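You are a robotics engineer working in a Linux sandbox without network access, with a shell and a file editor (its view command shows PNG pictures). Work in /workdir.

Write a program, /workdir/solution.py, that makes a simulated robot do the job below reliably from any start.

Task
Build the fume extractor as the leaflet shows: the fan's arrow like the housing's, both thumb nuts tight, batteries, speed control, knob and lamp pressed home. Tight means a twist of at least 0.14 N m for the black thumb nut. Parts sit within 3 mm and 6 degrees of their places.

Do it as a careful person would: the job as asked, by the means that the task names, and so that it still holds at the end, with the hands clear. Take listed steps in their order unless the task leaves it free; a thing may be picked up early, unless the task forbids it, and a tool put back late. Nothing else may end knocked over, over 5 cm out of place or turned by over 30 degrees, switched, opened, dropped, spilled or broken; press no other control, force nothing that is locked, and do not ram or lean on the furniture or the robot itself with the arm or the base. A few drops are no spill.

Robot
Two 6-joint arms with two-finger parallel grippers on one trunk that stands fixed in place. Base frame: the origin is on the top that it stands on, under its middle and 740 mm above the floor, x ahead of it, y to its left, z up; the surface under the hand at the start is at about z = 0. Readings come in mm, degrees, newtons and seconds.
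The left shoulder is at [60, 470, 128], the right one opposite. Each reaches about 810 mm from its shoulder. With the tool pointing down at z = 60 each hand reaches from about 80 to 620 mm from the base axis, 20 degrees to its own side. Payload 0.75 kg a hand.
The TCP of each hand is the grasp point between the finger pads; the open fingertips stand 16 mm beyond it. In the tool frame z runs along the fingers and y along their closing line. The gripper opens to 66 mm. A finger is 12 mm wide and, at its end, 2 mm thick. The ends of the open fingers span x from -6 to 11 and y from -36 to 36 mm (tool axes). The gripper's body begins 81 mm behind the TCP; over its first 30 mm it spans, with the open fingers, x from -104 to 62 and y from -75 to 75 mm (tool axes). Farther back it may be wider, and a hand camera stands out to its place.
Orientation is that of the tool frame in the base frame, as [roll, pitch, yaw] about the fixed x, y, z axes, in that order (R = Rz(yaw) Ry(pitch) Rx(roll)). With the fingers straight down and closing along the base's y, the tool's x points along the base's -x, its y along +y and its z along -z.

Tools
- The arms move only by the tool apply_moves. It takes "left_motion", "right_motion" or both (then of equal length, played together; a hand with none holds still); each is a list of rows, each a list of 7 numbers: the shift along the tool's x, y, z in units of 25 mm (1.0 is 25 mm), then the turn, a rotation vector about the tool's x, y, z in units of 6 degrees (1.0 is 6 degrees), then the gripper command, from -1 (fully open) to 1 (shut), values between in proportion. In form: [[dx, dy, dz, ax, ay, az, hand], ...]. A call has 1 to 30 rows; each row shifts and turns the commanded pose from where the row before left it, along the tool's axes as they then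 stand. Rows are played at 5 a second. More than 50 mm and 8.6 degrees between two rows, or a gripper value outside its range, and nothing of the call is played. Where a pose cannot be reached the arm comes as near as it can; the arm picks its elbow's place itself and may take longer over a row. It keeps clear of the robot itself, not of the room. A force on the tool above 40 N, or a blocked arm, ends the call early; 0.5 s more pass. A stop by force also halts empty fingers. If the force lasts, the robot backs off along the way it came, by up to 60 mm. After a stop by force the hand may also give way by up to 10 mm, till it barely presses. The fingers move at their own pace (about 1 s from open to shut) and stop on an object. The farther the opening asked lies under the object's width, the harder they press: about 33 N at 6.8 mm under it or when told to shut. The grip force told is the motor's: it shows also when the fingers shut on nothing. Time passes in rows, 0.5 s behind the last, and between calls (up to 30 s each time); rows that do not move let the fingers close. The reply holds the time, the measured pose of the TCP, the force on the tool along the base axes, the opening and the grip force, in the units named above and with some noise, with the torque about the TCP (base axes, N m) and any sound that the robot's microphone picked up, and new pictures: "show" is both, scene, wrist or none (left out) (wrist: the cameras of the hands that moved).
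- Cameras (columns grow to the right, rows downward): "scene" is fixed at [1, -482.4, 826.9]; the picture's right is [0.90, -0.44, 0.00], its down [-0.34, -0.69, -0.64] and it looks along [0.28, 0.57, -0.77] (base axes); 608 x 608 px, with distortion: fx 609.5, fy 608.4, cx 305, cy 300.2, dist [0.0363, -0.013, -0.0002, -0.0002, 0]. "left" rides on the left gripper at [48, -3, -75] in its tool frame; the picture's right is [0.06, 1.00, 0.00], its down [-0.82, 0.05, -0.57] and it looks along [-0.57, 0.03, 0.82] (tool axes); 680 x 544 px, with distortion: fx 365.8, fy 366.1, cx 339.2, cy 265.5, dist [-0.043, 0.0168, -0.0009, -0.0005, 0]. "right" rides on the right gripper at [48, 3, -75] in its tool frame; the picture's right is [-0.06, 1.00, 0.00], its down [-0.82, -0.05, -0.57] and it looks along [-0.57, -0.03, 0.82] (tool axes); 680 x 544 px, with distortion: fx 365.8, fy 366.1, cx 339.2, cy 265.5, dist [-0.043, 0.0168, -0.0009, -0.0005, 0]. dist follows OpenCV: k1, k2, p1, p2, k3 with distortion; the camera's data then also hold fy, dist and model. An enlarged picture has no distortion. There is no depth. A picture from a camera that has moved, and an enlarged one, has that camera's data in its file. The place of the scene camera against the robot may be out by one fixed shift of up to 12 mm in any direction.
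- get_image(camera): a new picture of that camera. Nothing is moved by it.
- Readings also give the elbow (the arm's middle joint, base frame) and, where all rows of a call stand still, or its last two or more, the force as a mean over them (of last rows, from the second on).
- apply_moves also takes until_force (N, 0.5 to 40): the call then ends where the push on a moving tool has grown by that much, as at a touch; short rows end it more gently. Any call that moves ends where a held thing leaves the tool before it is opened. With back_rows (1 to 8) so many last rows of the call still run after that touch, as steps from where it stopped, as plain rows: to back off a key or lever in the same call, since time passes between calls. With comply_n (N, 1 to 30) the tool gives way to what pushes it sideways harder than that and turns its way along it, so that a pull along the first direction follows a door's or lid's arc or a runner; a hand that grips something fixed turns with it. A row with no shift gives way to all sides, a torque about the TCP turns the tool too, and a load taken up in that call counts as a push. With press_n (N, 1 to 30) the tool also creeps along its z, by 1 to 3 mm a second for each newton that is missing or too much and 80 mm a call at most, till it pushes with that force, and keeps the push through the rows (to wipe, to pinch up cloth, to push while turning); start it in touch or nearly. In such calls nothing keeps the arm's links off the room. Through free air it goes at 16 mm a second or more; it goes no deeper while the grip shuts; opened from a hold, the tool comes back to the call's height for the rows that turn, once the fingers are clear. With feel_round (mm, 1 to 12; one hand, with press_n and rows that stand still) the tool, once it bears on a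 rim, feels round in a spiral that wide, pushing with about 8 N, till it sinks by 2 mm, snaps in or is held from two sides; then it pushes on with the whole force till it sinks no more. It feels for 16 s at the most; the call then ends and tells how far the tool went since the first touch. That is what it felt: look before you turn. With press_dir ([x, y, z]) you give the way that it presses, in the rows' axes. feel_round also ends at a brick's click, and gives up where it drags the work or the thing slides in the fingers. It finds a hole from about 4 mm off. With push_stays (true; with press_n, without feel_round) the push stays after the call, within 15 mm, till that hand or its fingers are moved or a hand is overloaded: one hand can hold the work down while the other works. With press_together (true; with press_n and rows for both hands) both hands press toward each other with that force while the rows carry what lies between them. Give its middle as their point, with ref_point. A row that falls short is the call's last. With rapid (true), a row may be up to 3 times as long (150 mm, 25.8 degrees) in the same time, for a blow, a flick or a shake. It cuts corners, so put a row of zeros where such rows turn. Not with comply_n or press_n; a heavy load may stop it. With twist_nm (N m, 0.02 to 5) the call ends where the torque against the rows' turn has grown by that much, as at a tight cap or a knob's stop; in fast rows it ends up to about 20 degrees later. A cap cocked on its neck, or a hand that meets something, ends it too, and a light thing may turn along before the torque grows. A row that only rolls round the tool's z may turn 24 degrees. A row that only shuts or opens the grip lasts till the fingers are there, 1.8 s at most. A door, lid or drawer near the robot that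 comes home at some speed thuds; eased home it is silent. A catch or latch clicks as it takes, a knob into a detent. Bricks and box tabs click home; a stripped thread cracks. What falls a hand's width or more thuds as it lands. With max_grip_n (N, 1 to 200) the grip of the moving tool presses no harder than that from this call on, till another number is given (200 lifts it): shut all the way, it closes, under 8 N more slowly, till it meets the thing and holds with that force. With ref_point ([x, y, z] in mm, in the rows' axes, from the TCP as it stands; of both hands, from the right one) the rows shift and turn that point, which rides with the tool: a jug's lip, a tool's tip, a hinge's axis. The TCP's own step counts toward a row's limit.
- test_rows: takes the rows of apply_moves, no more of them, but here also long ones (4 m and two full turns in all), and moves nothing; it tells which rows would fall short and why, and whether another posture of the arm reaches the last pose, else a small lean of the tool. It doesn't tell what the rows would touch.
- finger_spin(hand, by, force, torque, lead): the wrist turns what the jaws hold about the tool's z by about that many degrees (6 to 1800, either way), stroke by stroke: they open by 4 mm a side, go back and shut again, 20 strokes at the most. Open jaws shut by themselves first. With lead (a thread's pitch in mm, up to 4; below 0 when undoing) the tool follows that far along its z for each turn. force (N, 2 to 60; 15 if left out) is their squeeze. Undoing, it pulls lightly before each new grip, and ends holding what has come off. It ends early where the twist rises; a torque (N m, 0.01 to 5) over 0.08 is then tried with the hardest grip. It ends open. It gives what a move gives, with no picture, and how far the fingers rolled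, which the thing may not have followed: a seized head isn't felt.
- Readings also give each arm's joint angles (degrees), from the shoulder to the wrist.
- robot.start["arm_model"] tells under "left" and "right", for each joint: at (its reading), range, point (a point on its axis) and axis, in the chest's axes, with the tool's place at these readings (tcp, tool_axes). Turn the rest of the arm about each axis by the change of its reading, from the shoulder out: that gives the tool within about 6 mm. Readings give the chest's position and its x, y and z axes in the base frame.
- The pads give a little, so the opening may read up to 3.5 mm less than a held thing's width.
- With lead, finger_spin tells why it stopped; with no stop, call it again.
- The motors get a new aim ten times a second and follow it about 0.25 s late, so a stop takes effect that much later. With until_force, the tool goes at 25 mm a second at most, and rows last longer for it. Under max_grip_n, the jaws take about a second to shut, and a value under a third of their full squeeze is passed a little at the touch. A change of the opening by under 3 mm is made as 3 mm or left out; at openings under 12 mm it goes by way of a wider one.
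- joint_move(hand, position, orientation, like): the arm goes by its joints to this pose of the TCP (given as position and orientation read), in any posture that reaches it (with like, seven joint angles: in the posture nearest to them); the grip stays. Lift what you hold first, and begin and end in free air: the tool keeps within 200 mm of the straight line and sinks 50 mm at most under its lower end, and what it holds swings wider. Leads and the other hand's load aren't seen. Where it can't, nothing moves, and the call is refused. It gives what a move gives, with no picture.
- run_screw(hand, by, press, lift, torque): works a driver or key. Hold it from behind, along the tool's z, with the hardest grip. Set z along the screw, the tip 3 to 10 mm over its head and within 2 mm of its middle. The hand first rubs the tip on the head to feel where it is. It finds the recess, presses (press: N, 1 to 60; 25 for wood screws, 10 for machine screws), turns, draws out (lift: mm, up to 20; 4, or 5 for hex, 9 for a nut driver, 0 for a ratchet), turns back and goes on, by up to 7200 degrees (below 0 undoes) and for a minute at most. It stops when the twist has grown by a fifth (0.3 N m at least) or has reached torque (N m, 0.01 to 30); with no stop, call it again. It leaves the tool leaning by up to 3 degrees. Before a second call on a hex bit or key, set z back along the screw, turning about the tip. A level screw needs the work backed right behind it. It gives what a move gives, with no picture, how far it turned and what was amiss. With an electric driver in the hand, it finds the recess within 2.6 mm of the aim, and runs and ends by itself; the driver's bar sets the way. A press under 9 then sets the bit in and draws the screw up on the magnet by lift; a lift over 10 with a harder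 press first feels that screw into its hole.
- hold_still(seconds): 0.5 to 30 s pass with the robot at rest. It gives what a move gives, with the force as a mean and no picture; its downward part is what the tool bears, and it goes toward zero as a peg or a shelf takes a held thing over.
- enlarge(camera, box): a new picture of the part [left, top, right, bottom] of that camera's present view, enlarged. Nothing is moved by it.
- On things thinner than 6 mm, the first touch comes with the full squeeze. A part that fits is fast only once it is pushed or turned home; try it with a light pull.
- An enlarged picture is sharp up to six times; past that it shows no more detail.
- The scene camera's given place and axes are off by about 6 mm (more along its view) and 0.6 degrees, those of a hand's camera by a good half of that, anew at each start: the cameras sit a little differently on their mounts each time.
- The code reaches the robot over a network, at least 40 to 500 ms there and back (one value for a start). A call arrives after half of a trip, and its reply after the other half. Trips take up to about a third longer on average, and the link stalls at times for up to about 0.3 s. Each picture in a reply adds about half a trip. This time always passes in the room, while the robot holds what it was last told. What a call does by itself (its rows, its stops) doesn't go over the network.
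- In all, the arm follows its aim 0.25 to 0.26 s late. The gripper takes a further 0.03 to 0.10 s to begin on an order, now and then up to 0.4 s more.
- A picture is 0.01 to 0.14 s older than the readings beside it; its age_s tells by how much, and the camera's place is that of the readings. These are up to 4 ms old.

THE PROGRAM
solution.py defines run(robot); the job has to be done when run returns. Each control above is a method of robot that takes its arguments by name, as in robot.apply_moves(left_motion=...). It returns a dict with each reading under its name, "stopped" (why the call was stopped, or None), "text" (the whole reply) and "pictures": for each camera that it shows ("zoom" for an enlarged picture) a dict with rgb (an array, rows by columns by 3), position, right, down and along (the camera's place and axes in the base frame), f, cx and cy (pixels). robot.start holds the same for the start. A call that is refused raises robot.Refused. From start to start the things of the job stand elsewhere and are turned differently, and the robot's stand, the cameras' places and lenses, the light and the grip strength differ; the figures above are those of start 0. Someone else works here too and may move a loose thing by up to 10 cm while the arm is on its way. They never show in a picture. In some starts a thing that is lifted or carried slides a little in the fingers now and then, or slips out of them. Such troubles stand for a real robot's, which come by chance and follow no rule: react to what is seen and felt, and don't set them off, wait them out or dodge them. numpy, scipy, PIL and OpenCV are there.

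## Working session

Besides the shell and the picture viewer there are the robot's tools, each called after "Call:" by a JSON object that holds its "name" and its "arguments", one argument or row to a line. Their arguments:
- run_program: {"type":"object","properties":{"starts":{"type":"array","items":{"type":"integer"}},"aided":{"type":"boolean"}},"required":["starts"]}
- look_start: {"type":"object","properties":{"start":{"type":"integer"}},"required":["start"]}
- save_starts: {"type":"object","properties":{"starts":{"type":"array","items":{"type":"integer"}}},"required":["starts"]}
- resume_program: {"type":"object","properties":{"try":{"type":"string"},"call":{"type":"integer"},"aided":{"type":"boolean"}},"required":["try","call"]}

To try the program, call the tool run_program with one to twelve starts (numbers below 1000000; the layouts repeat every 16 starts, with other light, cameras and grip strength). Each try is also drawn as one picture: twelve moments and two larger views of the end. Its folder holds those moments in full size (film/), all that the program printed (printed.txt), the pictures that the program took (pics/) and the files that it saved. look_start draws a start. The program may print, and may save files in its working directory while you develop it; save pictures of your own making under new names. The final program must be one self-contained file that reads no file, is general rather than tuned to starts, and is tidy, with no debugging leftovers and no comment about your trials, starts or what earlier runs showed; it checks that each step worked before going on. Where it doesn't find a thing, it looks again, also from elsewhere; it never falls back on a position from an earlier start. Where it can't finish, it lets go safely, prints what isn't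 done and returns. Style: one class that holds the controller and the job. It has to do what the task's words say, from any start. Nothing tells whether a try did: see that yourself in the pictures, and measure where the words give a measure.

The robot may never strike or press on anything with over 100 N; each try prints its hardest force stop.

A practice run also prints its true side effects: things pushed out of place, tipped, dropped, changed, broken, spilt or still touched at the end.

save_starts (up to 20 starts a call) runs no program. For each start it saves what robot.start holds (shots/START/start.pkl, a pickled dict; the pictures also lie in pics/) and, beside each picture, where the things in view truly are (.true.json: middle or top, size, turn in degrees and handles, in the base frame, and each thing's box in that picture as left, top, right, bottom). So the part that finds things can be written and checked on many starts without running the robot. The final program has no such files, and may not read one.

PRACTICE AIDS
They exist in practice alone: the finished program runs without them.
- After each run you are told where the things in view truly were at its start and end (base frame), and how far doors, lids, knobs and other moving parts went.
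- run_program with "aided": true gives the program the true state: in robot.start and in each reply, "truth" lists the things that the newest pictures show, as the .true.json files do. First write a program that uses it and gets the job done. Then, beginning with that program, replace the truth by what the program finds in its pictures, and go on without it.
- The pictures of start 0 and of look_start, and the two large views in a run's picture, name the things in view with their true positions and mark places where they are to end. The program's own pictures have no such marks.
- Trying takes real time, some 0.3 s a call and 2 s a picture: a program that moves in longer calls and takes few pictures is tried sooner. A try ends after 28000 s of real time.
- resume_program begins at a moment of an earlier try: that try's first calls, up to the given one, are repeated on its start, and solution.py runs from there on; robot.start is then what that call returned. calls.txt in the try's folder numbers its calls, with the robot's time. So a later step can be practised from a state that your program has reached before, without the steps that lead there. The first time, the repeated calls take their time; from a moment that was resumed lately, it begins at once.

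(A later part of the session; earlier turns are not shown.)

```bash
cd /workdir; cat src/40_vision.py src/45_finding.py
```

```text
# ---------------------------------------------------------------- pictures and edge fitting

def make_view(picture):
    """A picture with its lens; at is the camera's pose as the robot gives it."""
    axes = np.c_[picture["right"], picture["down"], picture["along"]]
    u, _, v = np.linalg.svd(axes)
    rgb = np.asarray(picture["rgb"])
    return Record(rgb=rgb, smooth=cv2.GaussianBlur(rgb.astype(np.float32), (0, 0), 0.7),
                  at=pose(picture["position"], u @ v), size=np.array(rgb.shape[1::-1]),
                  focal=np.array([picture["f"], picture.get("fy", picture["f"])], float),
                  centre=np.array([picture["cx"], picture["cy"]], float),
                  lens=np.array(picture.get("dist", np.zeros(5)), float), blockers=[], slopes=None, masks=None)


def distort(view, flat):
    k1, k2, p1, p2, k3 = view.lens
    x, y = flat[..., 0], flat[..., 1]
    r2 = np.minimum(x * x + y * y, 2.0)
    scale = 1 + r2 * (k1 + r2 * (k2 + r2 * k3))
    return np.stack([x * scale + 2 * p1 * x * y + p2 * (r2 + 2 * x * x),
                     y * scale + p1 * (r2 + 2 * y * y) + 2 * p2 * x * y], -1)


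def project(view, points):
    local = (np.asarray(points, float) - view.at[:3, 3]) @ view.at[:3, :3]
    return distort(view, local[..., :2] / np.maximum(local[..., 2:], 1e-3)) * view.focal + view.centre


def rays_through(view, pixels):
    wanted = (np.asarray(pixels, float) - view.centre) / view.focal
    flat = wanted.copy()
    for _ in range(5):
        flat += wanted - distort(view, flat)
    return np.concatenate([flat, np.ones(flat.shape[:-1] + (1,))], -1) @ view.at[:3, :3].T


def in_picture(view, pixels, margin=0.0):
    return ((pixels >= margin) & (pixels <= view.size - 1 - margin)).all(-1)


def colours_at(view, pixels):
    grid = pixels.astype(np.float32).reshape(len(pixels), -1, 2)
    found = cv2.remap(view.smooth, grid, None, cv2.INTER_LINEAR, borderMode=cv2.BORDER_REPLICATE)
    return found.reshape(pixels.shape[:-1] + (3,))


def trace(view, form, where, others=(), limit=900):
    """The edge points of a shape that a view should show, with the change of colour across each."""
    eye = view.at[:3, 3]
    local_eye = carry(inverse(where), eye)
    facing = np.einsum("nkj,nj->nk", form.faces, unit(local_eye - form.points))
    front = facing > 0
    rim = front[:, 0] != front[:, 1]
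    printed = form.marks[form.owner]
    crease = front.all(1) & ~form.smooth & ((form.faces[:, 0] * form.faces[:, 1]).sum(1) < 0.9)
    chosen = np.flatnonzero(np.where(printed, facing[:, 1] > 0.15, rim | crease))
    pixels = project(view, carry(where, form.points[chosen]))
    chosen = chosen[in_picture(view, pixels, 4)]
    chosen = chosen[::1 + len(chosen) // (2 * limit)]
    points, tangents = carry(where, form.points[chosen]), form.tangents[chosen] @ where[:3, :3].T
    pixels = project(view, points)
    along = project(view, points + 0.1 * tangents) - pixels
    depth = (points - eye) @ view.at[:3, 2]
    length = np.linalg.norm(along, axis=1) * 10 * depth / view.focal[0]
    normals = unit(along)[:, ::-1] * [1, -1]
    bodies = [(form, where), *others]
    sides = np.stack([pixels - 0.8 * normals, pixels + 0.8 * normals])
    reach, tones, found = (a.reshape(2, -1) for a in cast(bodies, eye, rays_through(view, sides).reshape(-1, 3)))
    gap = reach - depth
    slack = 1.0 + 4 * depth / view.focal[0]
    own = (found == 0) & (np.abs(gap) < 3 * slack)
    seen = (gap.min(0) > -3 * slack) & own.any(0) & (length > 0.25) & ((gap > -0.3 * slack) | own).all(0)
    differ = tones[0] != tones[1]
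    seen &= differ | (np.abs(gap).max(0) > 4 * slack) | (crease[chosen] & own.all(0))
    if view.blockers:
        wide = np.stack([pixels - 3 * normals, pixels + 3 * normals])
        blocked = cast(view.blockers, eye, rays_through(view, wide).reshape(-1, 3))[0].reshape(2, -1)
        seen &= (blocked > depth).all(0)
    known = differ & (tones >= 0).all(0)
    change = np.where(known[:, None], TONE_RGB[tones[1]] - TONE_RGB[tones[0]], 0)
    strength = np.linalg.norm(change, axis=1)
    weights = form.weights[chosen] * np.minimum(length, 1) * np.where(differ, 1.0, 0.6)
    return Record(index=chosen[seen], local=form.points[chosen][seen], normals=normals[seen], pixels=pixels[seen],
                  change=(unit(change) * (strength > 70)[:, None])[seen], weights=weights[seen],
                  plain=(~differ)[seen], tones=tones.T[seen], own=own.T[seen])


def edge_profiles(view, edges, reach):
    """How strongly the picture shows the expected edge at half-pixel steps across each edge point."""
    steps = np.arange(-reach - 0.5, reach + 0.75, 0.5)
    line = edges.pixels[:, None] + steps[None, :, None] * edges.normals[:, None]
    aside = edges.normals[:, None, ::-1] * [1, -1]
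    colours = (colours_at(view, line) + colours_at(view, line + aside) + colours_at(view, line - aside)) / 3
    slope = (colours[:, 2:] - colours[:, :-2]) * (90 / (colours[:, 1:-1].mean(-1, keepdims=True) + 40)) ** 0.25
    signed = np.einsum("nsc,nc->ns", slope, edges.change)
    size = np.linalg.norm(slope, axis=-1)
    return steps[1:-1], np.where(edges.change.any(1)[:, None], np.where(signed > 0.3 * size, size, 0), size)


def edge_peaks(steps, profiles):
    """The local maxima of the profiles: their places to a fraction of a pixel, and their heights."""
    left, middle, right = profiles[:, :-2], profiles[:, 1:-1], profiles[:, 2:]
    peak = (middle >= left) & (middle > right) & (middle > 2.5)
    places = steps[1:-1] + 0.25 * (left - right) / np.minimum(left - 2 * middle + right, -1e-6) * peak
    return places, np.where(peak, middle, 0)


def edge_jacobian(view, points, normals, pivot):
    """How far a nudge about the pivot moves each point across its edge, in pixels."""
    local = (points - view.at[:3, 3]) @ view.at[:3, :3]
    across = normals * view.focal / local[:, 2:]
    push = np.c_[across, -(across * local[:, :2]).sum(1) / local[:, 2]] @ view.at[:3, :3].T
    return np.c_[push, np.cross(points - pivot, push) * RAD]


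def fit(views, form, where, spread, others=(), prior=None, pivot=None, reaches=(6, 3), limit=900):
    """Refines a shape's pose till its edges lie on those of the views. Spread holds it to the prior pose."""
    prior = where if prior is None else prior
    pivot = carry(where, (form.low + form.high) / 2) if pivot is None else pivot
    spread = np.asarray(spread, float)
    hold = np.diag(spread ** -2) if spread.ndim == 1 else spread
    result = Record(pose=where, score=0.0, count=0.0, information=np.zeros((6, 6)), pivot=pivot, matches=[])
    for reach in reaches:
        traces = []
        for view in views:
            edges = trace(view, form, where, others, limit)
            if len(edges.index):
                traces.append((view, edges, *edge_peaks(*edge_profiles(view, edges, reach + 1))))
        if not traces:
            return result
        for width in np.geomspace(0.6 * reach, max(0.2 * reach, 0.6), 5):
            information, pull, hits, count, matches = np.zeros((6, 6)), np.zeros(6), 0.0, 0.0, []
            for view, edges, places, heights in traces:
                points = carry(where, edges.local)
                now = ((project(view, points) - edges.pixels) * edges.normals).sum(1)
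                off = places - now[:, None]
                value = heights / (heights + 12) * np.exp(-0.5 * (off / (1.5 * width)) ** 2)
                rows, best = np.arange(len(now)), value.argmax(1)
                miss, height = off[rows, best], heights[rows, best]
                sure = height / (height + np.where(edges.plain, 3, 8))
                weight = edges.weights * sure / (1 + (miss / width) ** 2) ** 2
                jacobian = edge_jacobian(view, points, edges.normals, pivot)
                information += jacobian.T @ (jacobian * weight[:, None])
                pull += jacobian.T @ (weight * miss)
                hits += edges.weights @ (np.minimum(1, 1.5 * sure) * np.exp(-0.5 * miss ** 2))
                count += edges.weights.sum()
                matches.append(Record(view=view, edges=edges, miss=miss, weight=weight, now=now))
            step = np.linalg.solve(information + hold, pull - hold @ difference(where, prior, pivot))
            where = nudged(where, step, pivot)
        result = Record(pose=where, score=hits / count, count=count, information=information, pivot=pivot,
                        matches=matches)
    return result


def slope_maps(view):
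    """For eight directions, how clearly an edge across that direction passes near each pixel."""
    if view.slopes is None:
        dx, dy = (cv2.Sobel(view.smooth, cv2.CV_32F, *order, scale=0.125) for order in ((1, 0), (0, 1)))
        xx, xy, yy = (cv2.GaussianBlur((a * b).sum(-1), (0, 0), 0.8) for a, b in ((dx, dx), (dx, dy), (dy, dy)))
        size = np.sqrt(xx + yy)
        clear = np.clip(size / (size + 6) - 0.2, 0, None) / (xx + yy + 1e-3)
        view.slopes = np.stack([
            cv2.GaussianBlur(cv2.dilate(clear * np.maximum((xx - yy) * np.cos(a) + 2 * xy * np.sin(a), 0)
                                        .astype(np.float32), np.ones((3, 3))), (0, 0), 1.0)
            for a in np.arange(8) * np.pi / 4])
    return view.slopes


def sweep(view, form, where, others, reach, rolls=(0,), scales=(1,), keep=3):
    """Slides a shape's outline over the picture; returns the poses at which it matches best."""
    edges = trace(view, form, where, others, 300)
    if len(edges.index) < 8:
        return []
    maps = np.pad(slope_maps(view), ((0, 0), (reach, reach), (reach, reach)), constant_values=0.15)
    middle = edges.pixels.mean(0)
    found = []
    for roll, scale in itertools.product(rolls, scales):
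        spin = turn([0, 0, roll])[:2, :2]
        pixels = np.round((edges.pixels - middle) @ spin.T * scale + middle).astype(int)
        bins = np.round(np.arctan2(*(edges.normals @ spin.T).T[::-1]) * 8 / np.pi).astype(int) % 8
        total = np.zeros((2 * reach + 1, 2 * reach + 1), np.float32)
        for (u, v), k, weight in zip(np.clip(pixels, 0, view.size - 1), bins, edges.weights):
            total += weight * maps[k, v:v + 2 * reach + 1, u:u + 2 * reach + 1]
        for v, u in np.argwhere(total == ndimage.maximum_filter(total, 9)):
            found.append((total[v, u], roll, scale, np.array([u, v]) - reach))
    found.sort(key=lambda item: -item[0])
    eye, poses, taken = view.at[:3, 3], [], []
    ray = unit(rays_through(view, middle))
    distance = np.linalg.norm(carry(where, edges.local).mean(0) - eye)
    for _, roll, scale, shift in found:
        if all(np.abs(shift - other).max() > 4 for other in taken):
            taken.append(shift)
            rotation = swing(ray, unit(rays_through(view, middle + shift))) @ turn(ray * roll)
            poses.append(pose(eye - rotation @ eye, rotation) @ shifted(where, ray * distance * (1 / scale - 1)))
            if len(poses) == keep:
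                break
    return poses


# ---------------------------------------------------------------- finding things in pictures

def tone_masks(view):
    """For each tone, the pixels that could show it."""
    if view.masks is None:
        hue, colour, value = cv2.split(cv2.cvtColor(view.smooth / 255, cv2.COLOR_RGB2HSV))
        value = value / max(np.percentile(value, 80), 0.45)

        def hues(low, high, least):
            return ((hue - low) % 360 < (high - low) % 360) & (colour > least) & (value > 0.2)
        board = hues(75, 175, 0.12) & (value > 0.4)
        pale = (colour < 0.33) & (value > 0.42) & ~board
        masks = dict(board=board, table=pale, white=pale, steel=pale, housing=value < 0.75,
                     black=(value < 0.5) & ((colour < 0.5) | (value < 0.22)), yellow=hues(36, 62, 0.55),
                     orange=hues(13, 36, 0.6), red=hues(340, 14, 0.5), blue=hues(195, 235, 0.42),
                     green=hues(95, 150, 0.5))
        view.masks = np.stack([masks[name] for name in TONES])
    return view.masks


def hull(pixels):
    return cv2.convexHull(np.clip(pixels, -2e3, 3e3).astype(np.float32))[:, 0]


def covered(view, bodies, grow):
    """The pixels that the bodies' pieces cover, the board apart."""
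    mask = np.zeros(view.size[::-1], np.uint8)
    for form, where in bodies:
        for piece in form.pieces:
            corners = carry(where, piece.corners)
            if ((corners - view.at[:3, 3]) @ view.at[:3, 2]).min() > 5 and piece.tone > TONE["table"]:
                cv2.fillConvexPoly(mask, np.round(hull(project(view, corners))).astype(np.int32), 1)
    return cv2.dilate(mask, np.ones((2 * grow + 1,) * 2, np.uint8)) > 0


def unexplained(view, bodies, grow):
    """The pixels that show neither a known body nor the fingers."""
    grid = np.stack(np.meshgrid(*(np.arange(0, n, 4) + 1.5 for n in view.size)), -1)
    hidden = np.isfinite(cast(view.blockers, view.at[:3, 3], rays_through(view, grid).reshape(-1, 3))[0])
    hidden = cv2.dilate(hidden.reshape(grid.shape[:2]).astype(np.uint8), np.ones((3, 3), np.uint8))
    return ~covered(view, bodies, grow) & (cv2.resize(hidden, tuple(view.size), interpolation=cv2.INTER_NEAREST) == 0)


def blobs(view, tone, bodies):
    """Outlines of the unexplained patches of a tone. Pale things on the pale table show by their edges."""
    free = unexplained(view, bodies, 2)
    masks = tone_masks(view)
    if tone in ("white", "steel"):
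        rim = np.zeros(free.shape, np.uint8)
        ring = np.concatenate([np.linspace(a, b, 40) for z in (0, BOARD.top) for a, b in itertools.pairwise(
            rectangle(BOARD.x0, BOARD.x1, BOARD.y0, BOARD.y1, z)[[0, 1, 2, 3, 0]])])
        ahead = (ring - view.at[:3, 3]) @ view.at[:3, 2] > 30
        pixels = np.round(project(view, ring).clip(-2e3, 3e3)).astype(int)
        for i in np.flatnonzero(ahead[:-1] & ahead[1:]):
            cv2.line(rim, pixels[i], pixels[i + 1], 1, 7)
        beside_pale = cv2.dilate(masks[TONE[tone]].astype(np.uint8), np.ones((3, 3), np.uint8)) > 0
        mask = (slope_maps(view).max(0) > 0.13) & beside_pale & (rim == 0) & unexplained(view, bodies, 5)
        mask = cv2.erode(cv2.dilate(mask.astype(np.uint8), np.ones((5, 5), np.uint8)), np.ones((7, 7), np.uint8))
        mask = cv2.morphologyEx(mask, cv2.MORPH_CLOSE, np.ones((11, 11), np.uint8))
    else:
        mask = cv2.morphologyEx((masks[TONE[tone]] & free).astype(np.uint8), cv2.MORPH_OPEN, np.ones((3, 3), np.uint8))
        mask = cv2.morphologyEx(mask, cv2.MORPH_CLOSE, np.ones((5, 5), np.uint8))
    outlines = cv2.findContours(mask, cv2.RETR_EXTERNAL, cv2.CHAIN_APPROX_SIMPLE)[0]
    return [hull(outline[:, 0]) for outline in outlines if cv2.contourArea(cv2.convexHull(outline)) > 40]


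def ground_level(place):
    return BOARD.top * (BOARD.x0 < place[0] < BOARD.x1 and BOARD.y0 < place[1] < BOARD.y1)


def in_work_area(place):
    return -360 < place[0] < 205 and abs(place[1]) < 520 and -10 < place[2] < 150


def set_down(kind, lie, place, level=None):
    """The pose of a part that is turned as given, has its middle over a place and touches the ground."""
    rotation = lie[:3, :3]
    level = ground_level(place) if level is None else level
    x, y, _ = np.r_[place[:2], 0] - rotation @ kind.middle
    return pose((x, y, level - (kind.form.corners @ rotation[2]).min()), rotation)


def centroid(outline):
    moments = cv2.moments(outline)
    return np.array([moments["m10"], moments["m01"]]) / max(moments["m00"], 1e-6)


def guesses(view, kind, outline, keep):
    """The resting poses of a part that best explain a blob."""
    solids = [piece for piece in kind.form.pieces if not piece.mark]
    keyed = np.vstack([p.corners for p in solids if p.tone == TONE[kind.tone] or kind.tone == "white"])
    centre, area, eye, masks = centroid(outline), cv2.contourArea(outline), view.at[:3, 3], tone_masks(view)
    ray = rays_through(view, centre)
    if ray[2] > -0.3:
        return []
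    ranked = []
    for rest in kind.rests:
        upright = kind.round and abs(rest[2, 2]) > 0.999
        for spin in spins(360 if upright else 12):
            where = set_down(kind, spin @ rest, (0, 0), 0)
            key = carry(where, (keyed.min(0) + keyed.max(0)) / 2)
            place = eye + ray * (key[2] + 4 - eye[2]) / ray[2]
            level = ground_level(place)
            place = eye + ray * (key[2] + level - eye[2]) / ray[2]
            where = shifted(where, place - key)
            expected = hull(project(view, carry(where, keyed)))
            if not in_work_area(place) or not 0.3 < cv2.contourArea(expected) / area < 3:
                break
            shared = cv2.intersectConvexConvex(outline, (expected + centre - centroid(expected)).astype(np.float32))[0]
            overlap = shared / (area + cv2.contourArea(expected) - shared)
            matches = []
            for piece in solids:
                pixels = project(view, carry(where, 0.4 * piece.corners.mean(0) + 0.6 * piece.corners))
                u, v = np.round(pixels).clip(0, view.size - 1).astype(int).T
                matches.append(masks[piece.tone, v, u].mean())
            if overlap > 0.5:
                ranked.append((overlap + 0.5 * np.mean(matches), where))
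    ranked.sort(key=lambda item: -item[0])
    chosen = []
    for _, where in ranked:
        if len(chosen) < keep and not any(alike(kind, where, other, 25) for other in chosen):
            chosen.append(where)
    return chosen


def nearest_twin(kind, where, other, twins=None):
    """Of the poses that put a part's body where it is, the one that is turned most like another."""
    options = where @ (kind.twins if twins is None else twins)
    return options[(options[:, :3, :3] * other[:3, :3]).sum((1, 2)).argmax()]


def alike(kind, a, b, degrees):
    return np.linalg.norm(difference(nearest_twin(kind, a, b, kind.lookalikes), b)[3:]) < degrees


def agreement(view, form, where, others):
    """How well a view's colours agree with a shape at a pose, and the share of the shape that is in sight."""
    corners = carry(where, form.corners)
    if ((corners - view.at[:3, 3]) @ view.at[:3, 2]).min() < 5:
        return 0.0, 0.0
    pixels = project(view, corners)
    grid = np.stack(np.meshgrid(*np.linspace(pixels.min(0), pixels.max(0), 56).T), -1).reshape(-1, 2)
    rays = rays_through(view, grid)
    reach, tones, _ = cast([(form, where)], view.at[:3, 3], rays)
    hit = np.isfinite(reach)
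    seen = hit & in_picture(view, grid)
    seen[seen] = cast([*others, *view.blockers], view.at[:3, 3], rays[seen])[0] > reach[seen] - 2
    if not seen.any():
        return 0.0, 0.0
    u, v = np.round(grid[seen]).astype(int).T
    counts = np.bincount(tones[seen], minlength=len(TONES))
    hits = np.bincount(tones[seen], tone_masks(view)[tones[seen], v, u], len(TONES))
    return (hits / np.sqrt(np.maximum(counts, 1))).sum() / np.sqrt(counts).sum(), seen.sum() / hit.sum()


def judged(views, kind, where, others, spread, reaches=(6, 3)):
    """A part's pose fitted to views, with a figure from 0 to 1 for how well they bear it out."""
    result = fit(views, kind.form, where, spread, others, reaches=reaches, limit=250)
    colours, shares = np.array([agreement(view, kind.form, result.pose, others) for view in views]).T
    result.share = shares.max()
    result.quality = result.score * (colours @ shares / max(shares.sum(), 1e-6)) ** 2 * min(1.0, 2.5 * result.share)
    return result


def levelled(kind, where):
    """The pose of a part that lies about so, if it lies flat on the board or the table."""
    up = where[2, :3]
    ups = np.array([rest[2, :3] @ twin[:3, :3] for rest in kind.rests[:kind.flat_rests] for twin in kind.twins])
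    best = ups[(ups @ up).argmax()]
    if kind.round:
        best = np.r_[unit(up[:2] + 1e-9) * np.linalg.norm(best[:2]), best[2]]
    return set_down(kind, pose(rotation=swing(where[:3, :3] @ best, Z) @ where[:3, :3]), carry(where, kind.middle))


def locate(views, kind, where, others, reaches=(6, 3)):
    """Fits a loose part: flat on the ground, unless the views clearly say otherwise."""
    free = judged(views, kind, where, others, [5, 5, 2.5, 8, 8, 10], reaches)
    flat = judged(views, kind, levelled(kind, free.pose), others, [3, 3, 0.05, 0.05, 0.05, 5], reaches[-2:])
    return flat if flat.quality > free.quality - 0.04 else free


def views_of(views, place, count):
    """The nearest views that have a place in the picture, clear of the fingers."""
    def shows(view):
        ray = place - view.at[:3, 3]
        return (ray @ view.at[:3, 2] > 20 and in_picture(view, project(view, place), 8)
                and cast([*view.blockers, FIXED[0]], view.at[:3, 3], ray[None])[0][0] > 1)
    return sorted(filter(shows, views), key=lambda view: np.linalg.norm(place - view.at[:3, 3]))[:count]


def search(views, kind, others):
    """Every place at which the views show a part of a kind that is not among the known bodies, best first."""
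    found = []
    for view in views:
        bodies = others + [(kind.form, result.pose) for result in found if result.quality > 0.5]
        for outline in blobs(view, kind.tone, bodies):
            tries = [judged([view], kind, where, others, [5, 5, 1, 1, 1, 10])
                     for where in guesses(view, kind, outline, 4)]
            tries = sorted((t for t in tries if t.quality > 0.15), key=lambda t: -t.quality)[:2]
            if tries:
                near = views_of(views, carry(tries[0].pose, kind.middle), 3) or [view]
                found.append(max((locate(near, kind, t.pose, others) for t in tries), key=lambda t: t.quality))
    return sorted(found, key=lambda result: -result.quality)


def arrow_turn(views, kind, where, others):
    """Of the poses that put a part's body where it is, the one whose yellow marks the views show, and by how
    many square mm of yellow it beats the next."""
    options = where @ kind.lookalikes
    scores = np.zeros(len(options))
    for view in views:
        pixels = project(view, carry(where, kind.form.corners))
        low, high = pixels.min(0).clip(0, view.size - 1), pixels.max(0).clip(0, view.size - 1)
        grid = np.stack(np.meshgrid(*np.linspace(low, high, 110).T), -1).reshape(-1, 2)
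        rays = rays_through(view, grid)
        reach = cast([(kind.form, where)], view.at[:3, 3], rays)[0]
        seen = reach < cast([*others, *view.blockers], view.at[:3, 3], rays)[0]
        u, v = np.round(grid[seen]).astype(int).T
        areas = np.prod((high - low) / 110 / view.focal) * reach[seen] ** 2
        worth = np.where(tone_masks(view)[TONE["yellow"], v, u], 1.0, -0.7) * areas
        scores += [worth @ (cast([(kind.form, o)], view.at[:3, 3], rays[seen])[1] == TONE["yellow"]) for o in options]
    return options[scores.argmax()], scores.max() - np.sort(scores)[-2]


def rough_site(view):
    """The site's pose in the base frame, from where the scene picture shows the green board."""
    cell = 5.0
    xs, ys = np.arange(-300, 1000, cell), np.arange(-800, 800, cell)
    pixels = project(view, np.stack([*np.meshgrid(xs, ys), np.full((len(ys), len(xs)), BOARD.top)], -1))
    u, v = np.moveaxis(np.round(pixels).clip(0, view.size - 1).astype(int), -1, 0)
    masks = tone_masks(view)
    seen = (1.0 * masks[TONE["board"], v, u] - masks[TONE["table"], v, u]) * in_picture(view, pixels)
    span = np.arange(-460, 461, cell)
    grid = np.stack(np.meshgrid(span, span), -1)
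    best = (-np.inf, None)
    for yaw in np.arange(-45, 46, 1.5):
        x, y = np.moveaxis(grid @ turn(yaw * Z)[:2, :2], -1, 0)
        inside = np.minimum(np.minimum(x - BOARD.x0, BOARD.x1 - x), np.minimum(y - BOARD.y0, BOARD.y1 - y))
        pattern = np.where(inside > 0, 1.0, -1.0 * (inside > -40))
        match = cv2.matchTemplate(seen.astype(np.float32), pattern.astype(np.float32), cv2.TM_CCORR)
        _, value, _, (column, row) = cv2.minMaxLoc(match)
        if value > best[0]:
            best = (value, pose((xs[column] + 460, ys[row] + 460, 0), turn(yaw * Z)))
    return best[1]
```

```bash
cd /workdir; cat src/50_arm.py src/55_room.py src/60_motion.py src/70_looking.py
```

```text
# ---------------------------------------------------------------- the arm
# Joint vectors have six angles. At zero the arm points straight up; poses are given from the shoulder.

ELBOW, FOREARM, HAND = np.array([59.5, 0.0, 300.0]), 300.0, 199.7
LOWEST, HIGHEST = np.array([-120.0, -85, 25, -150, 18, -169]), np.array([120.0, 66, 165, 150, 122, 169])


def about(axis, angles):
    """Rotations about the x, y or z axis (0, 1 or 2) for an array of angles."""
    result = np.zeros(np.shape(angles) + (3, 3))
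    a, b = (axis + 1) % 3, (axis + 2) % 3
    result[..., axis, axis] = 1
    result[..., a, a] = result[..., b, b] = np.cos(angles * RAD)
    result[..., b, a] = np.sin(angles * RAD)
    result[..., a, b] = -result[..., b, a]
    return result


def links(q):
    """The places of the elbow and the wrist, and the tool's pose."""
    upper = about(2, q[..., 0]) @ about(1, q[..., 1])
    lower = upper @ about(1, q[..., 2])
    elbow = upper @ ELBOW
    wrist = elbow + FOREARM * lower[..., 2]
    tool = np.zeros(q.shape[:-1] + (4, 4))
    tool[..., :3, :3] = lower @ about(2, q[..., 3]) @ about(1, q[..., 4]) @ about(2, q[..., 5])
    tool[..., :3, 3], tool[..., 3, 3] = wrist + HAND * tool[..., :3, 2], 1
    return elbow, wrist, tool


def forward(q):
    return links(np.asarray(q, float))[2]


def backward(tool):
    """The joints for tool poses, with the elbow up; out of reach, the arm is stretched toward them."""
    wrist = tool[..., :3, 3] - HAND * tool[..., :3, 2]
    upper, slant = np.linalg.norm(ELBOW), np.arctan2(ELBOW[0], ELBOW[2])
    bend = np.arccos(np.clip(((wrist ** 2).sum(-1) - upper ** 2 - FOREARM ** 2) / (2 * upper * FOREARM), -1, 1))
    lean = (np.arctan2(np.hypot(wrist[..., 0], wrist[..., 1]), wrist[..., 2])
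            - np.arctan2(FOREARM * np.sin(bend), upper + FOREARM * np.cos(bend)))
    heading = np.arctan2(wrist[..., 1], wrist[..., 0])
    rest = np.swapaxes(about(2, heading / RAD) @ about(1, (lean + bend) / RAD), -1, -2) @ tool[..., :3, :3]
    return np.stack([heading, lean - slant, bend + slant, np.arctan2(rest[..., 1, 2], rest[..., 0, 2]),
                     np.arccos(np.clip(rest[..., 2, 2], -1, 1)), np.arctan2(rest[..., 2, 1], -rest[..., 2, 0])],
                    -1) / RAD


def leeway(q):
    """How many degrees the tightest joint has left."""
    return np.minimum(q - LOWEST, HIGHEST - q).min(-1)


def differences(a, b, pivots):
    """The steps that nudge each of the poses b onto the poses a."""
    change = a @ np.linalg.inv(b)
    shifts = np.einsum("nij,nj->ni", change[:, :3, :3], pivots) + change[:, :3, 3] - pivots
    return np.c_[shifts, Rotation.from_matrix(change[:, :3, :3]).as_rotvec() / RAD]


def jacobian(shoulder, q, pivot):
    """The nudge of the tool about a pivot for one degree of each joint."""
    tools = shoulder @ forward(q + 0.01 * np.eye(6))
    return differences(tools, (shoulder @ forward(q))[None], np.tile(pivot, (6, 1))).T / 0.01


def rows_between(tools, grip):
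    """The rows for apply_moves that lead from each tool pose to the next."""
    steps = np.linalg.inv(tools[:-1]) @ tools[1:]
    turns = Rotation.from_matrix(steps[:, :3, :3]).as_rotvec() / RAD
    return np.c_[steps[:, :3, 3] / 25, turns / 6, np.full(len(steps), grip)].tolist()


def paced(path, speed, turning=7.5):
    """Points along a dense joint path, one for each row, at up to speed mm a row and easing in and out."""
    tools = forward(path)
    steps = differences(tools[1:], tools[:-1], tools[:-1, :3, 3])
    need = np.maximum(np.linalg.norm(steps[:, :3], axis=1) / speed, np.linalg.norm(steps[:, 3:], axis=1) / turning)
    need = np.r_[0, np.cumsum(np.maximum(need, np.abs(np.diff(path, axis=0)).max(1) / 9) + 1e-9)]
    count = int(np.ceil(need[-1] + 1.4)) if need[-1] > 1 else 1
    rates = np.minimum(1, np.minimum(np.arange(count) + 1, 0.8 * (count - np.arange(count)) - 0.3) / 1.6)
    marks = np.cumsum(rates) / rates.sum() * need[-1]
    return np.stack([np.interp(marks, need, path[:, joint]) for joint in range(6)], 1)


# A calibration holds nudges of the shoulder and of the camera's mount, and for each joint the error of its
# reading: a fixed part, a part that follows the load, and the play in the way that it last turned.
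CALIBRATION_SPREAD = np.array([[20, 20, 0.6, 0.1, 0.1, 1], [2.5, 2.5, 2.5, 0.35, 0.35, 0.35], [1, 1, 1, 3, 1.5, 3],
                               [0.01, 0.4, 0.4, 0.4, 0.4, 0.01], [0.05, 0.05, 0.05, 0.2, 0.2, 0.1]])
SLACK_SPREAD = np.array([0.04, 0.05, 0.06, 0.12, 0.1, 0.1])


def reading_error(calibration, q, way):
    elbow, wrist, tool = links(q)
    forearm = (wrist - elbow) / FOREARM
    hang = np.cross(Z, tool[..., :3, 2])
    out = np.hypot(forearm[..., 0], forearm[..., 1])
    load = np.stack([0 * out, np.hypot(wrist[..., 0], wrist[..., 1]) / 300 - 1.3, out - 0.9,
                     (hang * forearm).sum(-1), (hang * unit(np.cross(forearm, tool[..., :3, 2]))).sum(-1), 0 * out], -1)
    return calibration[2] + calibration[3] * load + calibration[4] * way


def camera_poses(arm, calibration, q, way):
    return (nudged(arm.rough_shoulder, calibration[0]) @ forward(q + reading_error(calibration, q, way))
            @ nudged(arm.rough_mount, calibration[1]))


def calibrate(arm):
    """Fits an arm's calibration to all its sightings of the site; what the last one leaves over is slack."""
    q, way, cameras, pivots, whiteners = (np.array([getattr(s, key) for s in arm.sightings])
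                                          for key in ("q", "way", "camera", "pivot", "whitener"))

    def misses(calibration):
        steps = differences(cameras, camera_poses(arm, calibration, q, way), pivots)
        return np.einsum("nij,nj->ni", whiteners, steps)

    values = arm.calibration / CALIBRATION_SPREAD
    for _ in range(3):
        now = misses(values * CALIBRATION_SPREAD)
        trust = 1 / np.sqrt(1 + (now ** 2).sum(1, keepdims=True) / 40)
        slopes = np.stack([((now - misses((values + step) * CALIBRATION_SPREAD)) * trust).ravel() / 1e-3
                           for step in 1e-3 * np.eye(values.size).reshape(-1, *values.shape)], 1)
        values = values + np.linalg.solve(slopes.T @ slopes + np.eye(values.size),
                                          slopes.T @ (now * trust).ravel() - values.ravel()).reshape(values.shape)
    arm.calibration = values * CALIBRATION_SPREAD
    arm.shoulder = nudged(arm.rough_shoulder, arm.calibration[0])
    arm.mount = nudged(arm.rough_mount, arm.calibration[1])
    last = arm.sightings[-1]
    arm.slack = SLACK_SPREAD ** 2 * ((last.whitener @ last.jacobian).T @ misses(arm.calibration)[-1])


# ---------------------------------------------------------------- room to move

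MAP_ORIGIN, MAP_SIZE = np.array([-560.0, -720.0]), np.array([960, 1440])
MARGINS, HEADROOM = (1, 4, 12), np.array([0.5, 3.0, 10.0])


def height_maps(pieces):
    """The heights of the pieces on a grid of 1 mm, widened by each of the margins."""
    heights = np.zeros(MAP_SIZE[::-1], np.float32)
    for piece in sorted(pieces, key=lambda p: p.corners[:, 2].max()):
        outline = np.round(hull(piece.corners[:, :2] - MAP_ORIGIN) * 16).astype(np.int32)
        cv2.fillConvexPoly(heights, outline, float(piece.corners[:, 2].max()), shift=4)
    return np.stack([cv2.dilate(heights, cv2.getStructuringElement(cv2.MORPH_ELLIPSE, (2 * m + 1,) * 2))
                     for m in MARGINS])


def heights_at(maps, classes, points):
    cells = np.clip(np.round(points[..., :2] - MAP_ORIGIN), 0, MAP_SIZE - 1).astype(np.int32)
    return maps[classes, cells[..., 1], cells[..., 0]]


def clearance(maps, tools, points, classes):
    """For each tool pose, how far the lowest of the points that ride with it stays above its margin."""
    result = np.zeros(len(tools))
    for start in range(0, len(tools), 2000):
        some = tools[start:start + 2000].astype(np.float32)
        placed = np.swapaxes(some[:, :3, :3] @ points.T.astype(np.float32) + some[:, :3, 3:], 1, 2)
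        result[start:start + 2000] = (placed[..., 2] - heights_at(maps, classes, placed) - HEADROOM[classes]).min(1)
    return result


def raised(q, by, count=8):
    """A path that lifts the tool: straight up where the arm reaches, else from the shoulder."""
    path = backward(np.array([shifted(forward(q), Z * height) for height in np.linspace(0, by, count)]))
    if leeway(path).min() >= min(0, leeway(q) - 1e-6):
        return path
    return np.linspace(q, q - np.eye(6)[1] * by / np.linalg.norm(forward(q)[:2, 3]) / RAD, count)


# ---------------------------------------------------------------- the controller and the job

OPEN = 66.0
FRICTION = np.array([0.38, 0.5, 0.5, 0.25, 0.2, 0.33])
PARK = np.array([0.0, -38, 118, 0, 100, 0])


class Trouble(Exception):
    """A step did not go as planned."""


class Builder:
    """Builds the fume extractor. All poses are in the site frame, as the hands' cameras measure it."""

    def __init__(self, robot):
        self.robot = robot
        self.random = np.random.default_rng(0)
        self.arms = [self.make_arm(side, robot.start) for side in ("left", "right")]
        self.parts, self.views, self.furniture = [], [], []
        self.cached_maps = (None, None)
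        self.take(robot.start)

    # ------------------------------------------------------------ readings

    @staticmethod
    def measured(side, reply):
        return pose(reply[side + "_position"],
                    Rotation.from_euler("xyz", reply[side + "_orientation"], degrees=True).as_matrix())

    def make_arm(self, side, start):
        base = pose(np.add(start["chest position"], start["arm_model"][side]["point"][1]))
        mount = inverse(self.measured(side, start)) @ make_view(start["pictures"][side]).at
        return Record(side=side, base=base, rough_shoulder=base, shoulder=base, rough_mount=mount, mount=mount,
                      calibration=np.zeros_like(CALIBRATION_SPREAD), sightings=[], slack=np.zeros(6), way=np.zeros(6),
                      aim=None, opening=OPEN, held=None, friction=np.c_[np.zeros(6), FRICTION],
                      doubt=np.tile(np.diag([0.3, 0.1]) ** 2, (6, 1, 1)))

    def take(self, reply):
        for arm in self.arms:
            arm.read = backward(inverse(arm.base) @ self.measured(arm.side, reply))
            arm.width, arm.force = reply[arm.side + "_gripper_width"], np.array(reply[arm.side + "_force"])
        return reply

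    @staticmethod
    def joints(arm):
        return arm.read + reading_error(arm.calibration, arm.read, arm.way) + arm.slack

    def tool(self, arm):
        return arm.shoulder @ forward(self.joints(arm))

    @staticmethod
    def joints_for(arm, tools):
        return backward(inverse(arm.shoulder) @ tools)

    # ------------------------------------------------------------ moving

    def regain_aim(self, arm):
        """Rows count from the commanded pose; where that is not known, this sets it to where the arm is."""
        if arm.aim is None:
            arm.aim = arm.read + arm.friction[:, 0]
            tool = arm.base @ forward(arm.aim)
            angles = Rotation.from_matrix(tool[:3, :3]).as_euler("xyz", degrees=True)
            self.take(self.robot.joint_move(hand=arm.side, position=tool[:3, 3].tolist(), orientation=angles.tolist(),
                                            like=self.reply_angles(arm)))

    @staticmethod
    def reply_angles(arm):
        signs = [-1, 1, 1, -1, 1, -1] if arm.side == "left" else 1
        return np.insert(arm.read * signs, 2, 0).tolist()

    def send(self, arm, aims, **options):
        """Plays one row for each set of joint aims."""
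        self.regain_aim(arm)
        rows = rows_between(forward(np.vstack([arm.aim, aims])), 1 - 2 * arm.opening / OPEN)
        for start in range(0, len(rows), 30):
            reply = self.take(self.robot.apply_moves(**{arm.side + "_motion": rows[start:start + 30]}, **options))
            if reply["stopped"]:
                arm.aim = None
                return reply
        arm.aim = aims[-1]
        return reply

    def follow(self, arm, path, still=1, learn=True, **options):
        """Leads the joints along a path, with each motor's aim set ahead by its friction."""
        self.regain_aim(arm)
        start = anchor = self.joints(arm)
        push, aims = np.zeros(6), []
        for q in path:
            moving = np.abs(q - anchor) > 0.015
            push, anchor = np.where(moving, np.sign(q - anchor), push), np.where(moving, q, anchor)
            arm.way = np.where(push != 0, push, arm.way)
            aims.append(q - reading_error(arm.calibration, q, arm.way) - arm.slack
                        + arm.friction[:, 0] + push * arm.friction[:, 1])
        reply = self.send(arm, np.array(aims + aims[-1:] * still), **options)
        if learn and not reply["stopped"]:
            self.learn_friction(arm, push, np.abs(path[-1] - start))
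        return reply

    @staticmethod
    def learn_friction(arm, push, travel):
        """Each joint stops short of its aim by its bias and its friction; a Kalman filter tracks both."""
        drift = min(0.3, 0.02 + 0.01 * travel[:5].sum()) + np.minimum(0.15, 0.05 * travel)
        for joint in range(6):
            doubt = arm.doubt[joint] + np.diag([drift[joint], 0.01 + 0.15 * drift[joint]]) ** 2
            if push[joint]:
                effect = np.array([1.0, push[joint]])
                gain = doubt @ effect / (effect @ doubt @ effect + 0.02 ** 2)
                arm.friction[joint] += gain * (arm.aim[joint] - arm.read[joint] - effect @ arm.friction[joint])
                doubt = doubt - np.outer(gain, effect @ doubt)
            arm.doubt[joint] = doubt
        arm.friction[:] = np.clip(arm.friction, [-2.5, 0.08], [2.5, 1.0])

    def glide(self, arm, goal, speed=20.0, start=None, **options):
        """Moves the tool along a straight line."""
        start = self.tool(arm) if start is None else start
        step = difference(goal, start)
        path = self.joints_for(arm, np.array([nudged(start, step * share) for share in np.linspace(0, 1, 25)]))
        if leeway(path).min() < -5:
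            raise Trouble("a straight move is out of reach")
        return self.follow(arm, paced(path, speed), **options)

    def settle(self, arm, goal, point=None, within=0.5, tries=5):
        """Corrects the tool's pose till a point that rides with it is within so many mm of its place."""
        point = goal[:3, 3] if point is None else point
        for attempt in range(tries + 1):
            miss = difference(self.tool(arm), goal, point)
            size = np.linalg.norm(miss * [1, 1, 0.5, 0.8, 0.8, 0.5])
            if size < within or attempt == tries:
                return size
            self.glide(arm, goal, 10.0, still=0)

    def set_opening(self, arm, opening, rows=1, **options):
        self.regain_aim(arm)
        arm.opening = float(np.clip(opening, 0, OPEN))
        return self.send(arm, np.tile(arm.aim, (rows, 1)), **options)

    def maps(self, without=None):
        """Height maps of all that stands on the table, but for one part."""
        parts = [part for part in self.parts if part is not without and part.pose is not None]
        key = [part.pose.tobytes() for part in parts]
        if key != self.cached_maps[0]:
            pieces = [moved(piece, part.pose) for part in parts for piece in part.kind.form.pieces]
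            self.cached_maps = (key, height_maps([*SITE.pieces, *self.furniture, *pieces]))
        return self.cached_maps[1]

    def headroom(self, arm, path):
        """For each set of joints, how far the gripper and its load stay above the widest margin."""
        points = gripper_points(arm.width)[0]
        if arm.held:
            points = np.vstack([points, carry(arm.held.in_hand, arm.held.part.kind.form.points[::5])])
        return clearance(self.maps(), arm.shoulder @ forward(path), points, np.full(len(points), 2))

    def travel(self, arm, goal, speed=44.0):
        """Takes the arm to a set of joints: up as far as needed, across, and down."""
        self.regain_aim(arm)
        start = self.joints(arm)
        heights = (0, 15, 30, 50, 75, 105, 140, 190, 250)
        ups, downs = ([path for path in (raised(q, by) for by in heights)
                       if path[-1][1] > LOWEST[1] and self.headroom(arm, path[-1:])[0] >= 0] for q in (start, goal))
        for i, j in sorted(itertools.product(range(len(ups)), range(len(downs))), key=lambda p: sum(p) + max(p) / 9):
            across = np.linspace(ups[i][-1], downs[j][-1], 12 + int(np.abs(ups[i][-1] - downs[j][-1]).max()))
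            if self.headroom(arm, across).min() >= 0:
                break
        else:
            raise Trouble("there is no free way for the arm")
        if np.abs(goal - start).max() > 25:
            arm.slack = np.zeros(6)
        for path, pace in ((np.vstack([ups[i], across]), speed), (downs[j][::-1], 18.0)):
            if np.abs(path[-1] - path[0]).max() > 0.01 and self.follow(arm, paced(path, pace))["stopped"]:
                raise Trouble("the arm was stopped on its way")

    def use(self, arm):
        """Makes room for an arm by parking the other one."""
        for other in self.arms:
            if other is not arm and np.abs(self.joints(other) - PARK)[:3].max() > 8:
                self.travel(other, np.r_[PARK[:5], self.joints(other)[5].clip(-90, 90)])
        return arm

    # ------------------------------------------------------------ looking

    def bodies(self, without=None):
        return FIXED + [(part.kind.form, part.pose) for part in self.parts
                        if part is not without and part.pose is not None]

    def look(self, arm):
        """Takes a picture with a hand's camera, finds the camera's pose from the site and learns from that."""
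        self.regain_aim(arm)
        view = make_view(self.send(arm, arm.aim[None], show="wrist")["pictures"][arm.side])
        tool = self.tool(arm)
        view.at, pivot = tool @ arm.mount, tool[:3, 3]
        fingers = finger_shape(arm.width)
        view.blockers = [(fingers, tool)] + ([(arm.held.part.kind.form, tool @ arm.held.in_hand)] if arm.held else [])
        others = self.bodies()[1:]
        if len(arm.sightings) < 4:
            wide = len(arm.sightings) < 2
            starts = sweep(view, SITE, np.eye(4), others, 70 if wide else 25, (-5, -2.5, 0, 2.5, 5) if wide else (0,),
                           (0.96, 1, 1.04) if wide else (1,))
            result = max((fit([view], SITE, start, [10, 10, 10, 2, 2, 2], others, pivot=pivot, reaches=(8, 5, 3))
                          for start in [np.eye(4), *starts]), key=lambda r: r.score)
        else:
            result = fit([view], SITE, np.eye(4), [1.5, 1.5, 1.5, 0.3, 0.3, 0.3], others, pivot=pivot, reaches=(6, 3))
        view.score = result.score
        if result.score > 0.35 and result.count > 40:
            view.at = inverse(result.pose) @ view.at
            slopes = jacobian(arm.shoulder, self.joints(arm), pivot)
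            spread = (np.linalg.inv(result.information * min(1, 100 / result.count) + 1e-3 * np.eye(6))
                      + slopes @ np.diag(SLACK_SPREAD ** 2) @ slopes.T)
            arm.sightings.append(Record(q=arm.read, way=arm.way, camera=view.at, pivot=pivot, jacobian=slopes,
                                        whitener=np.linalg.inv(np.linalg.cholesky(spread))))
            calibrate(arm)
        view.tool = view.at @ inverse(arm.mount)
        view.blockers = [(fingers, view.tool)]
        return view

    def outlooks(self, arm, target=None, distance=(230, 340), slant=28, count=1500):
        """Random joint sets from which a hand's camera looks down at a target, or anywhere at the work area."""
        draw = self.random.uniform
        targets = np.c_[draw(-280, 160, count), draw(-400, 400, count), np.zeros(count)] if target is None else target
        looking = about(2, draw(0, 360, count)) @ about(1, 180 - slant * np.sqrt(draw(0, 1, count)))
        tools = np.tile(np.eye(4), (count, 1, 1))
        tools[:, :3, :3] = looking @ about(2, draw(0, 360, count)) @ about(1, np.full(count, 14.0))
        tools[:, :3, 3] = (targets - looking[..., 2] * draw(*distance, count)[:, None]
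                           - tools[:, :3, :3] @ arm.mount[:3, 3])
        q = self.joints_for(arm, tools)
        q = q[(leeway(q) > 4) & (np.abs(q[:, 3]) < 70)]
        return q[self.headroom(arm, q) > (12 if len(arm.sightings) > 2 else 35)]

    def effort(self, arm, q):
        """About how many seconds it takes to get to each set of joints."""
        return (np.abs(q - self.joints(arm)) / [25, 25, 30, 38, 38, 38]).max(-1)

    def look_at(self, arm, target, unlike=(), **limits):
        """Looks at a place from nearby, and from another side than some earlier views did."""
        options = self.outlooks(self.use(arm), target, **limits)
        if not len(options):
            raise Trouble("a place can't be looked at")
        cameras = arm.shoulder @ forward(options) @ arm.mount
        novelty = np.min([np.linalg.norm(unit(cameras[:, :3, 3] - target) - unit(view.at[:3, 3] - target), axis=1)
                          + 0.2 * np.linalg.norm(cameras[:, :3, 0] - view.at[:3, 0], axis=1) for view in unlike]
                         + [np.full(len(options), 0.9)], 0)
        self.travel(arm, options[(self.effort(arm, options) - 10 * novelty).argmin()])
        return self.look(arm)

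    def in_sight(self, view, places):
        rays = places - view.at[:3, 3]
        seen = (rays @ view.at[:3, 2] > 30) & in_picture(view, project(view, places), 25)
        seen &= (np.linalg.norm(rays, axis=1) < 430) & (unit(rays)[:, 2] < -0.7)
        seen[seen] = cast([*view.blockers, *self.bodies()], view.at[:3, 3], rays[seen])[0] > 0.98
        return seen

    def scan(self, arm, places, need, count):
        """Looks from where most of the places that need a look are in sight; returns the views."""
        views, lens, fingers = [], self.views[-1], finger_shape(OPEN + 6)
        for _ in range(count):
            options = self.outlooks(arm, count=700)[:90]
            tools = arm.shoulder @ forward(options)
            gains = np.array([need @ self.in_sight(Record(**{**vars(lens), "at": tool @ arm.mount,
                                                             "blockers": [(fingers, tool)]}), places) for tool in tools])
            if gains.max() < 14:
                break
            self.travel(self.use(arm), options[(gains / (6 + self.effort(arm, options))).argmax()])
            views.append(self.look(arm))
            need[self.in_sight(views[-1], places)] *= 0.25
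        return views

    def survey(self):
        """Finds the site, calibrates both arms on it and takes pictures of the whole work area."""
        site = rough_site(make_view(self.robot.start["pictures"]["scene"]))
        for arm in self.arms:
            arm.shoulder = arm.rough_shoulder = inverse(site) @ arm.base
        stands = [(inverse(site)[:3, 3], 60, 700)] + [(arm.shoulder[:3, 3], 110, 190) for arm in self.arms]
        self.furniture = [lathe([(radius, 0), (radius, top)], "black", *place[:2]) for place, radius, top in stands]
        self.furniture += [box(205 + 15 * i, 400, -330, 330, 0, 30 * (i + 1), "white") for i in range(10)]
        self.furniture += [box(-100, 200, -640, BOARD.y0 - 30, 0, 90, "blue")]
        unseen = [box(-330, 200, -420, 420, 0, 105, "black")]
        self.furniture += unseen
        places = np.array([(x, y, 15.0) for x in range(-300, 191, 25) for y in range(-410, 411, 25)])
        need = np.ones(len(places))
        for arm in self.arms[::-1]:
            views = []
            while len(arm.sightings) < 3:
                if len(views) > 7:
                    raise Trouble("the housing was not found")
                views.append(self.look_at(arm, np.array([-30.0, 0, 30]), views, distance=(280, 380), slant=40))
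                need[self.in_sight(views[-1], places)] *= 0.4
            self.views += views
            self.views += self.scan(arm, places, need, 7)
        self.furniture = self.furniture[:-len(unseen)]
        self.cached_maps = (None, None)
```

```bash
cd /workdir; cat tools/lib.py tools/build.py dev/common.py dev/survey.py tools/truth.py tools/mont.py; python3 tools/truth.py 0 1
```

```text
import sys,pickle,time,glob,os,json;sys.path.insert(0,'/workdir/tools')
from build import source
from mont import mont
exec(source('98'))
np.set_printoptions(precision=2,suppress=True,linewidth=220)
def fat(v):
    v.smooth=cv2.GaussianBlur(v.rgb.astype(np.float32),(0,0),.7);return v
def aims(log,side):
    """replays commanded joints from a call log"""
    base=pose((60,470 if side=='left' else -470,128));C=None;out=[]
    for n,k,r in log:
        if n=='joint_move' and k['hand']==side: C=pose(k['position'],Rotation.from_euler('xyz',k['orientation'],degrees=True).as_matrix())
        elif n=='apply_moves' and side+'_motion' in k:
            for row in k[side+'_motion']: C=C@pose(np.array(row[:3])*25,turn(np.array(row[3:6])*6))
        else: continue
        out.append(Record(t=r['clock'],aim=backward(inverse(base)@C),read=backward(inverse(base)@Builder.measured(side,r)),r=r,k=k,n=n))
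    return out
def plot(series,out='/workdir/pics/m.png',W=1500,H=190):
    """series: list of (title,[(x,y,colour)...])"""
    im=np.full((H*len(series),W,3),255,np.uint8)
    for i,(title,curves) in enumerate(series):
        xs=np.concatenate([c[0] for c in curves]);ys=np.concatenate([c[1] for c in curves])
        f=lambda x,y:np.c_[50+(x-xs.min())/(np.ptp(xs)+1e-9)*(W-60),i*H+H-8-(y-ys.min())/(np.ptp(ys)+1e-9)*(H-16)].astype(np.int32)
        st=10**np.floor(np.log10(np.ptp(ys)/2+1e-9));st*=1 if np.ptp(ys)/st<9 else 2 if np.ptp(ys)/st<14 else 5
        for y in np.arange(np.ceil(ys.min()/st)*st,ys.max(),st):
            p=f(np.array([xs.min(),xs.max()]),np.array([y,y]));cv2.line(im,p[0],p[1],(215,215,215));cv2.putText(im,f'{y:.1f}',(2,p[0,1]+4),0,.4,(0,0,0))
        for x,y,c in curves:
            p=f(np.array(x),np.array(y));cv2.polylines(im,[p],False,c,1,cv2.LINE_AA)
            for q in p: cv2.circle(im,q,2,c,-1)
        cv2.putText(im,title,(60,i*H+16),0,.5,(0,0,0))
    cv2.imwrite(out,im)
import glob,sys
def source(last='99',extra=''):
    return ''.join(open(f).read() for f in sorted(glob.glob('/workdir/src/[0-9]*.py')) if f.split('/')[-1][:2]<=last)+extra
if __name__=='__main__':
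    open('/workdir/solution.py','w').write(source('99',''.join(open(f).read() for f in sys.argv[1:])))

import pickle, time
np.set_printoptions(precision=2, suppress=True, linewidth=200)
class Logged:
    def __init__(s, robot): s.r = robot; s.start = robot.start; s.Refused = robot.Refused; s.log = []; s.n = 0; s.clock = robot.start.get('clock', 0)
    def __getattr__(s, name):
        def call(**k):
            r = getattr(s.r, name)(**k); s.n += 1; s.clock = r.get('clock', s.clock); s.last = r
            s.log.append((name, k, {a: b for a, b in r.items() if a != 'pictures'}))
            if r.get('stopped'): print('   STOP', s.n, name, r['stopped'])
            return r
        return call
def slim(v): return Record(**{**vars(v), 'smooth': None, 'slopes': None, 'masks': None})
def run(robot):
    robot = Logged(robot); t = time.time()
    b = Builder(robot); out = open('looks.txt', 'w')
    look = b.look
    def look2(arm):
        before = b.tool(arm); v = look(arm)
        print(robot.n, round(robot.clock), arm.side, 'score', round(v.score, 2), 'pred err', difference(v.tool, before), file=out, flush=True)
        return v
    b.look = look2
    try: b.survey()
    finally:
        pickle.dump(([slim(v) for v in b.views], b.arms, robot.log), open('survey.pkl', 'wb'))
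        print('real', round(time.time() - t), 'views', len(b.views), 'worst score', round(min(v.score for v in b.views), 2))
import json,pickle,sys
def things(s):
    T={}
    for c in ['scene','left','right']:
        for t in json.load(open(f'/workdir/shots/{s}/pics/000_{c}.true.json'))['things']:
            k=(t['name'],tuple(t.get('centre',t.get('top',[]))))
            if k not in T: T[k]=t
    return [T[k] for k in sorted(T)]
if __name__=='__main__':
    for s in range(int(sys.argv[1]),int(sys.argv[2])):
        d=pickle.load(open(f'/workdir/shots/{s}/start.pkl','rb'))
        print('---',s,d['pictures']['scene']['position'])
        for t in things(s):
            if any(w in t['name'] for w in ['fleece','pleated','carbon','grille','board']): continue
            print(' ',t['name'].split()[-1],[int(v) for v in t['centre']],t.get('yaw'),t.get('tilt'),end=';')
        print()
import sys
from PIL import Image
def mont(files,cols,out='/workdir/pics/m.png',scale=1.0):
    ims=[Image.open(f).convert('RGB') if isinstance(f,str) else Image.fromarray(f) for f in files]
    ims=[i.resize((int(i.width*scale),int(i.height*scale)),Image.LANCZOS) if scale!=1 else i for i in ims]
    w=max(i.width for i in ims);h=max(i.height for i in ims)
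    M=Image.new('RGB',(w*cols,h*((len(ims)+cols-1)//cols)))
    for k,i in enumerate(ims): M.paste(i,(w*(k%cols),h*(k//cols)))
    M.save(out)
if __name__=='__main__':
    mont(sys.argv[3:],int(sys.argv[1]),scale=float(sys.argv[2]))
--- 0 [   1.  -482.4  826.9]
  nut [190, -22, 8] 100.0 22;  nut [292, -301, 14] 22.0 0;  fan [278, 174, 52] -90.0 0;  housing [306, 22, 67] -90.0 0;  lid [419, 277, 30] 78.0 0;  lamp [220, -297, 16] -55.0 87;  battery [227, -242, 18] 76.0 90;  battery [387, 151, 18] 177.0 90;  control [152, -149, 13] -21.0 90;  knob [350, -95, 16] 16.0 0;
```

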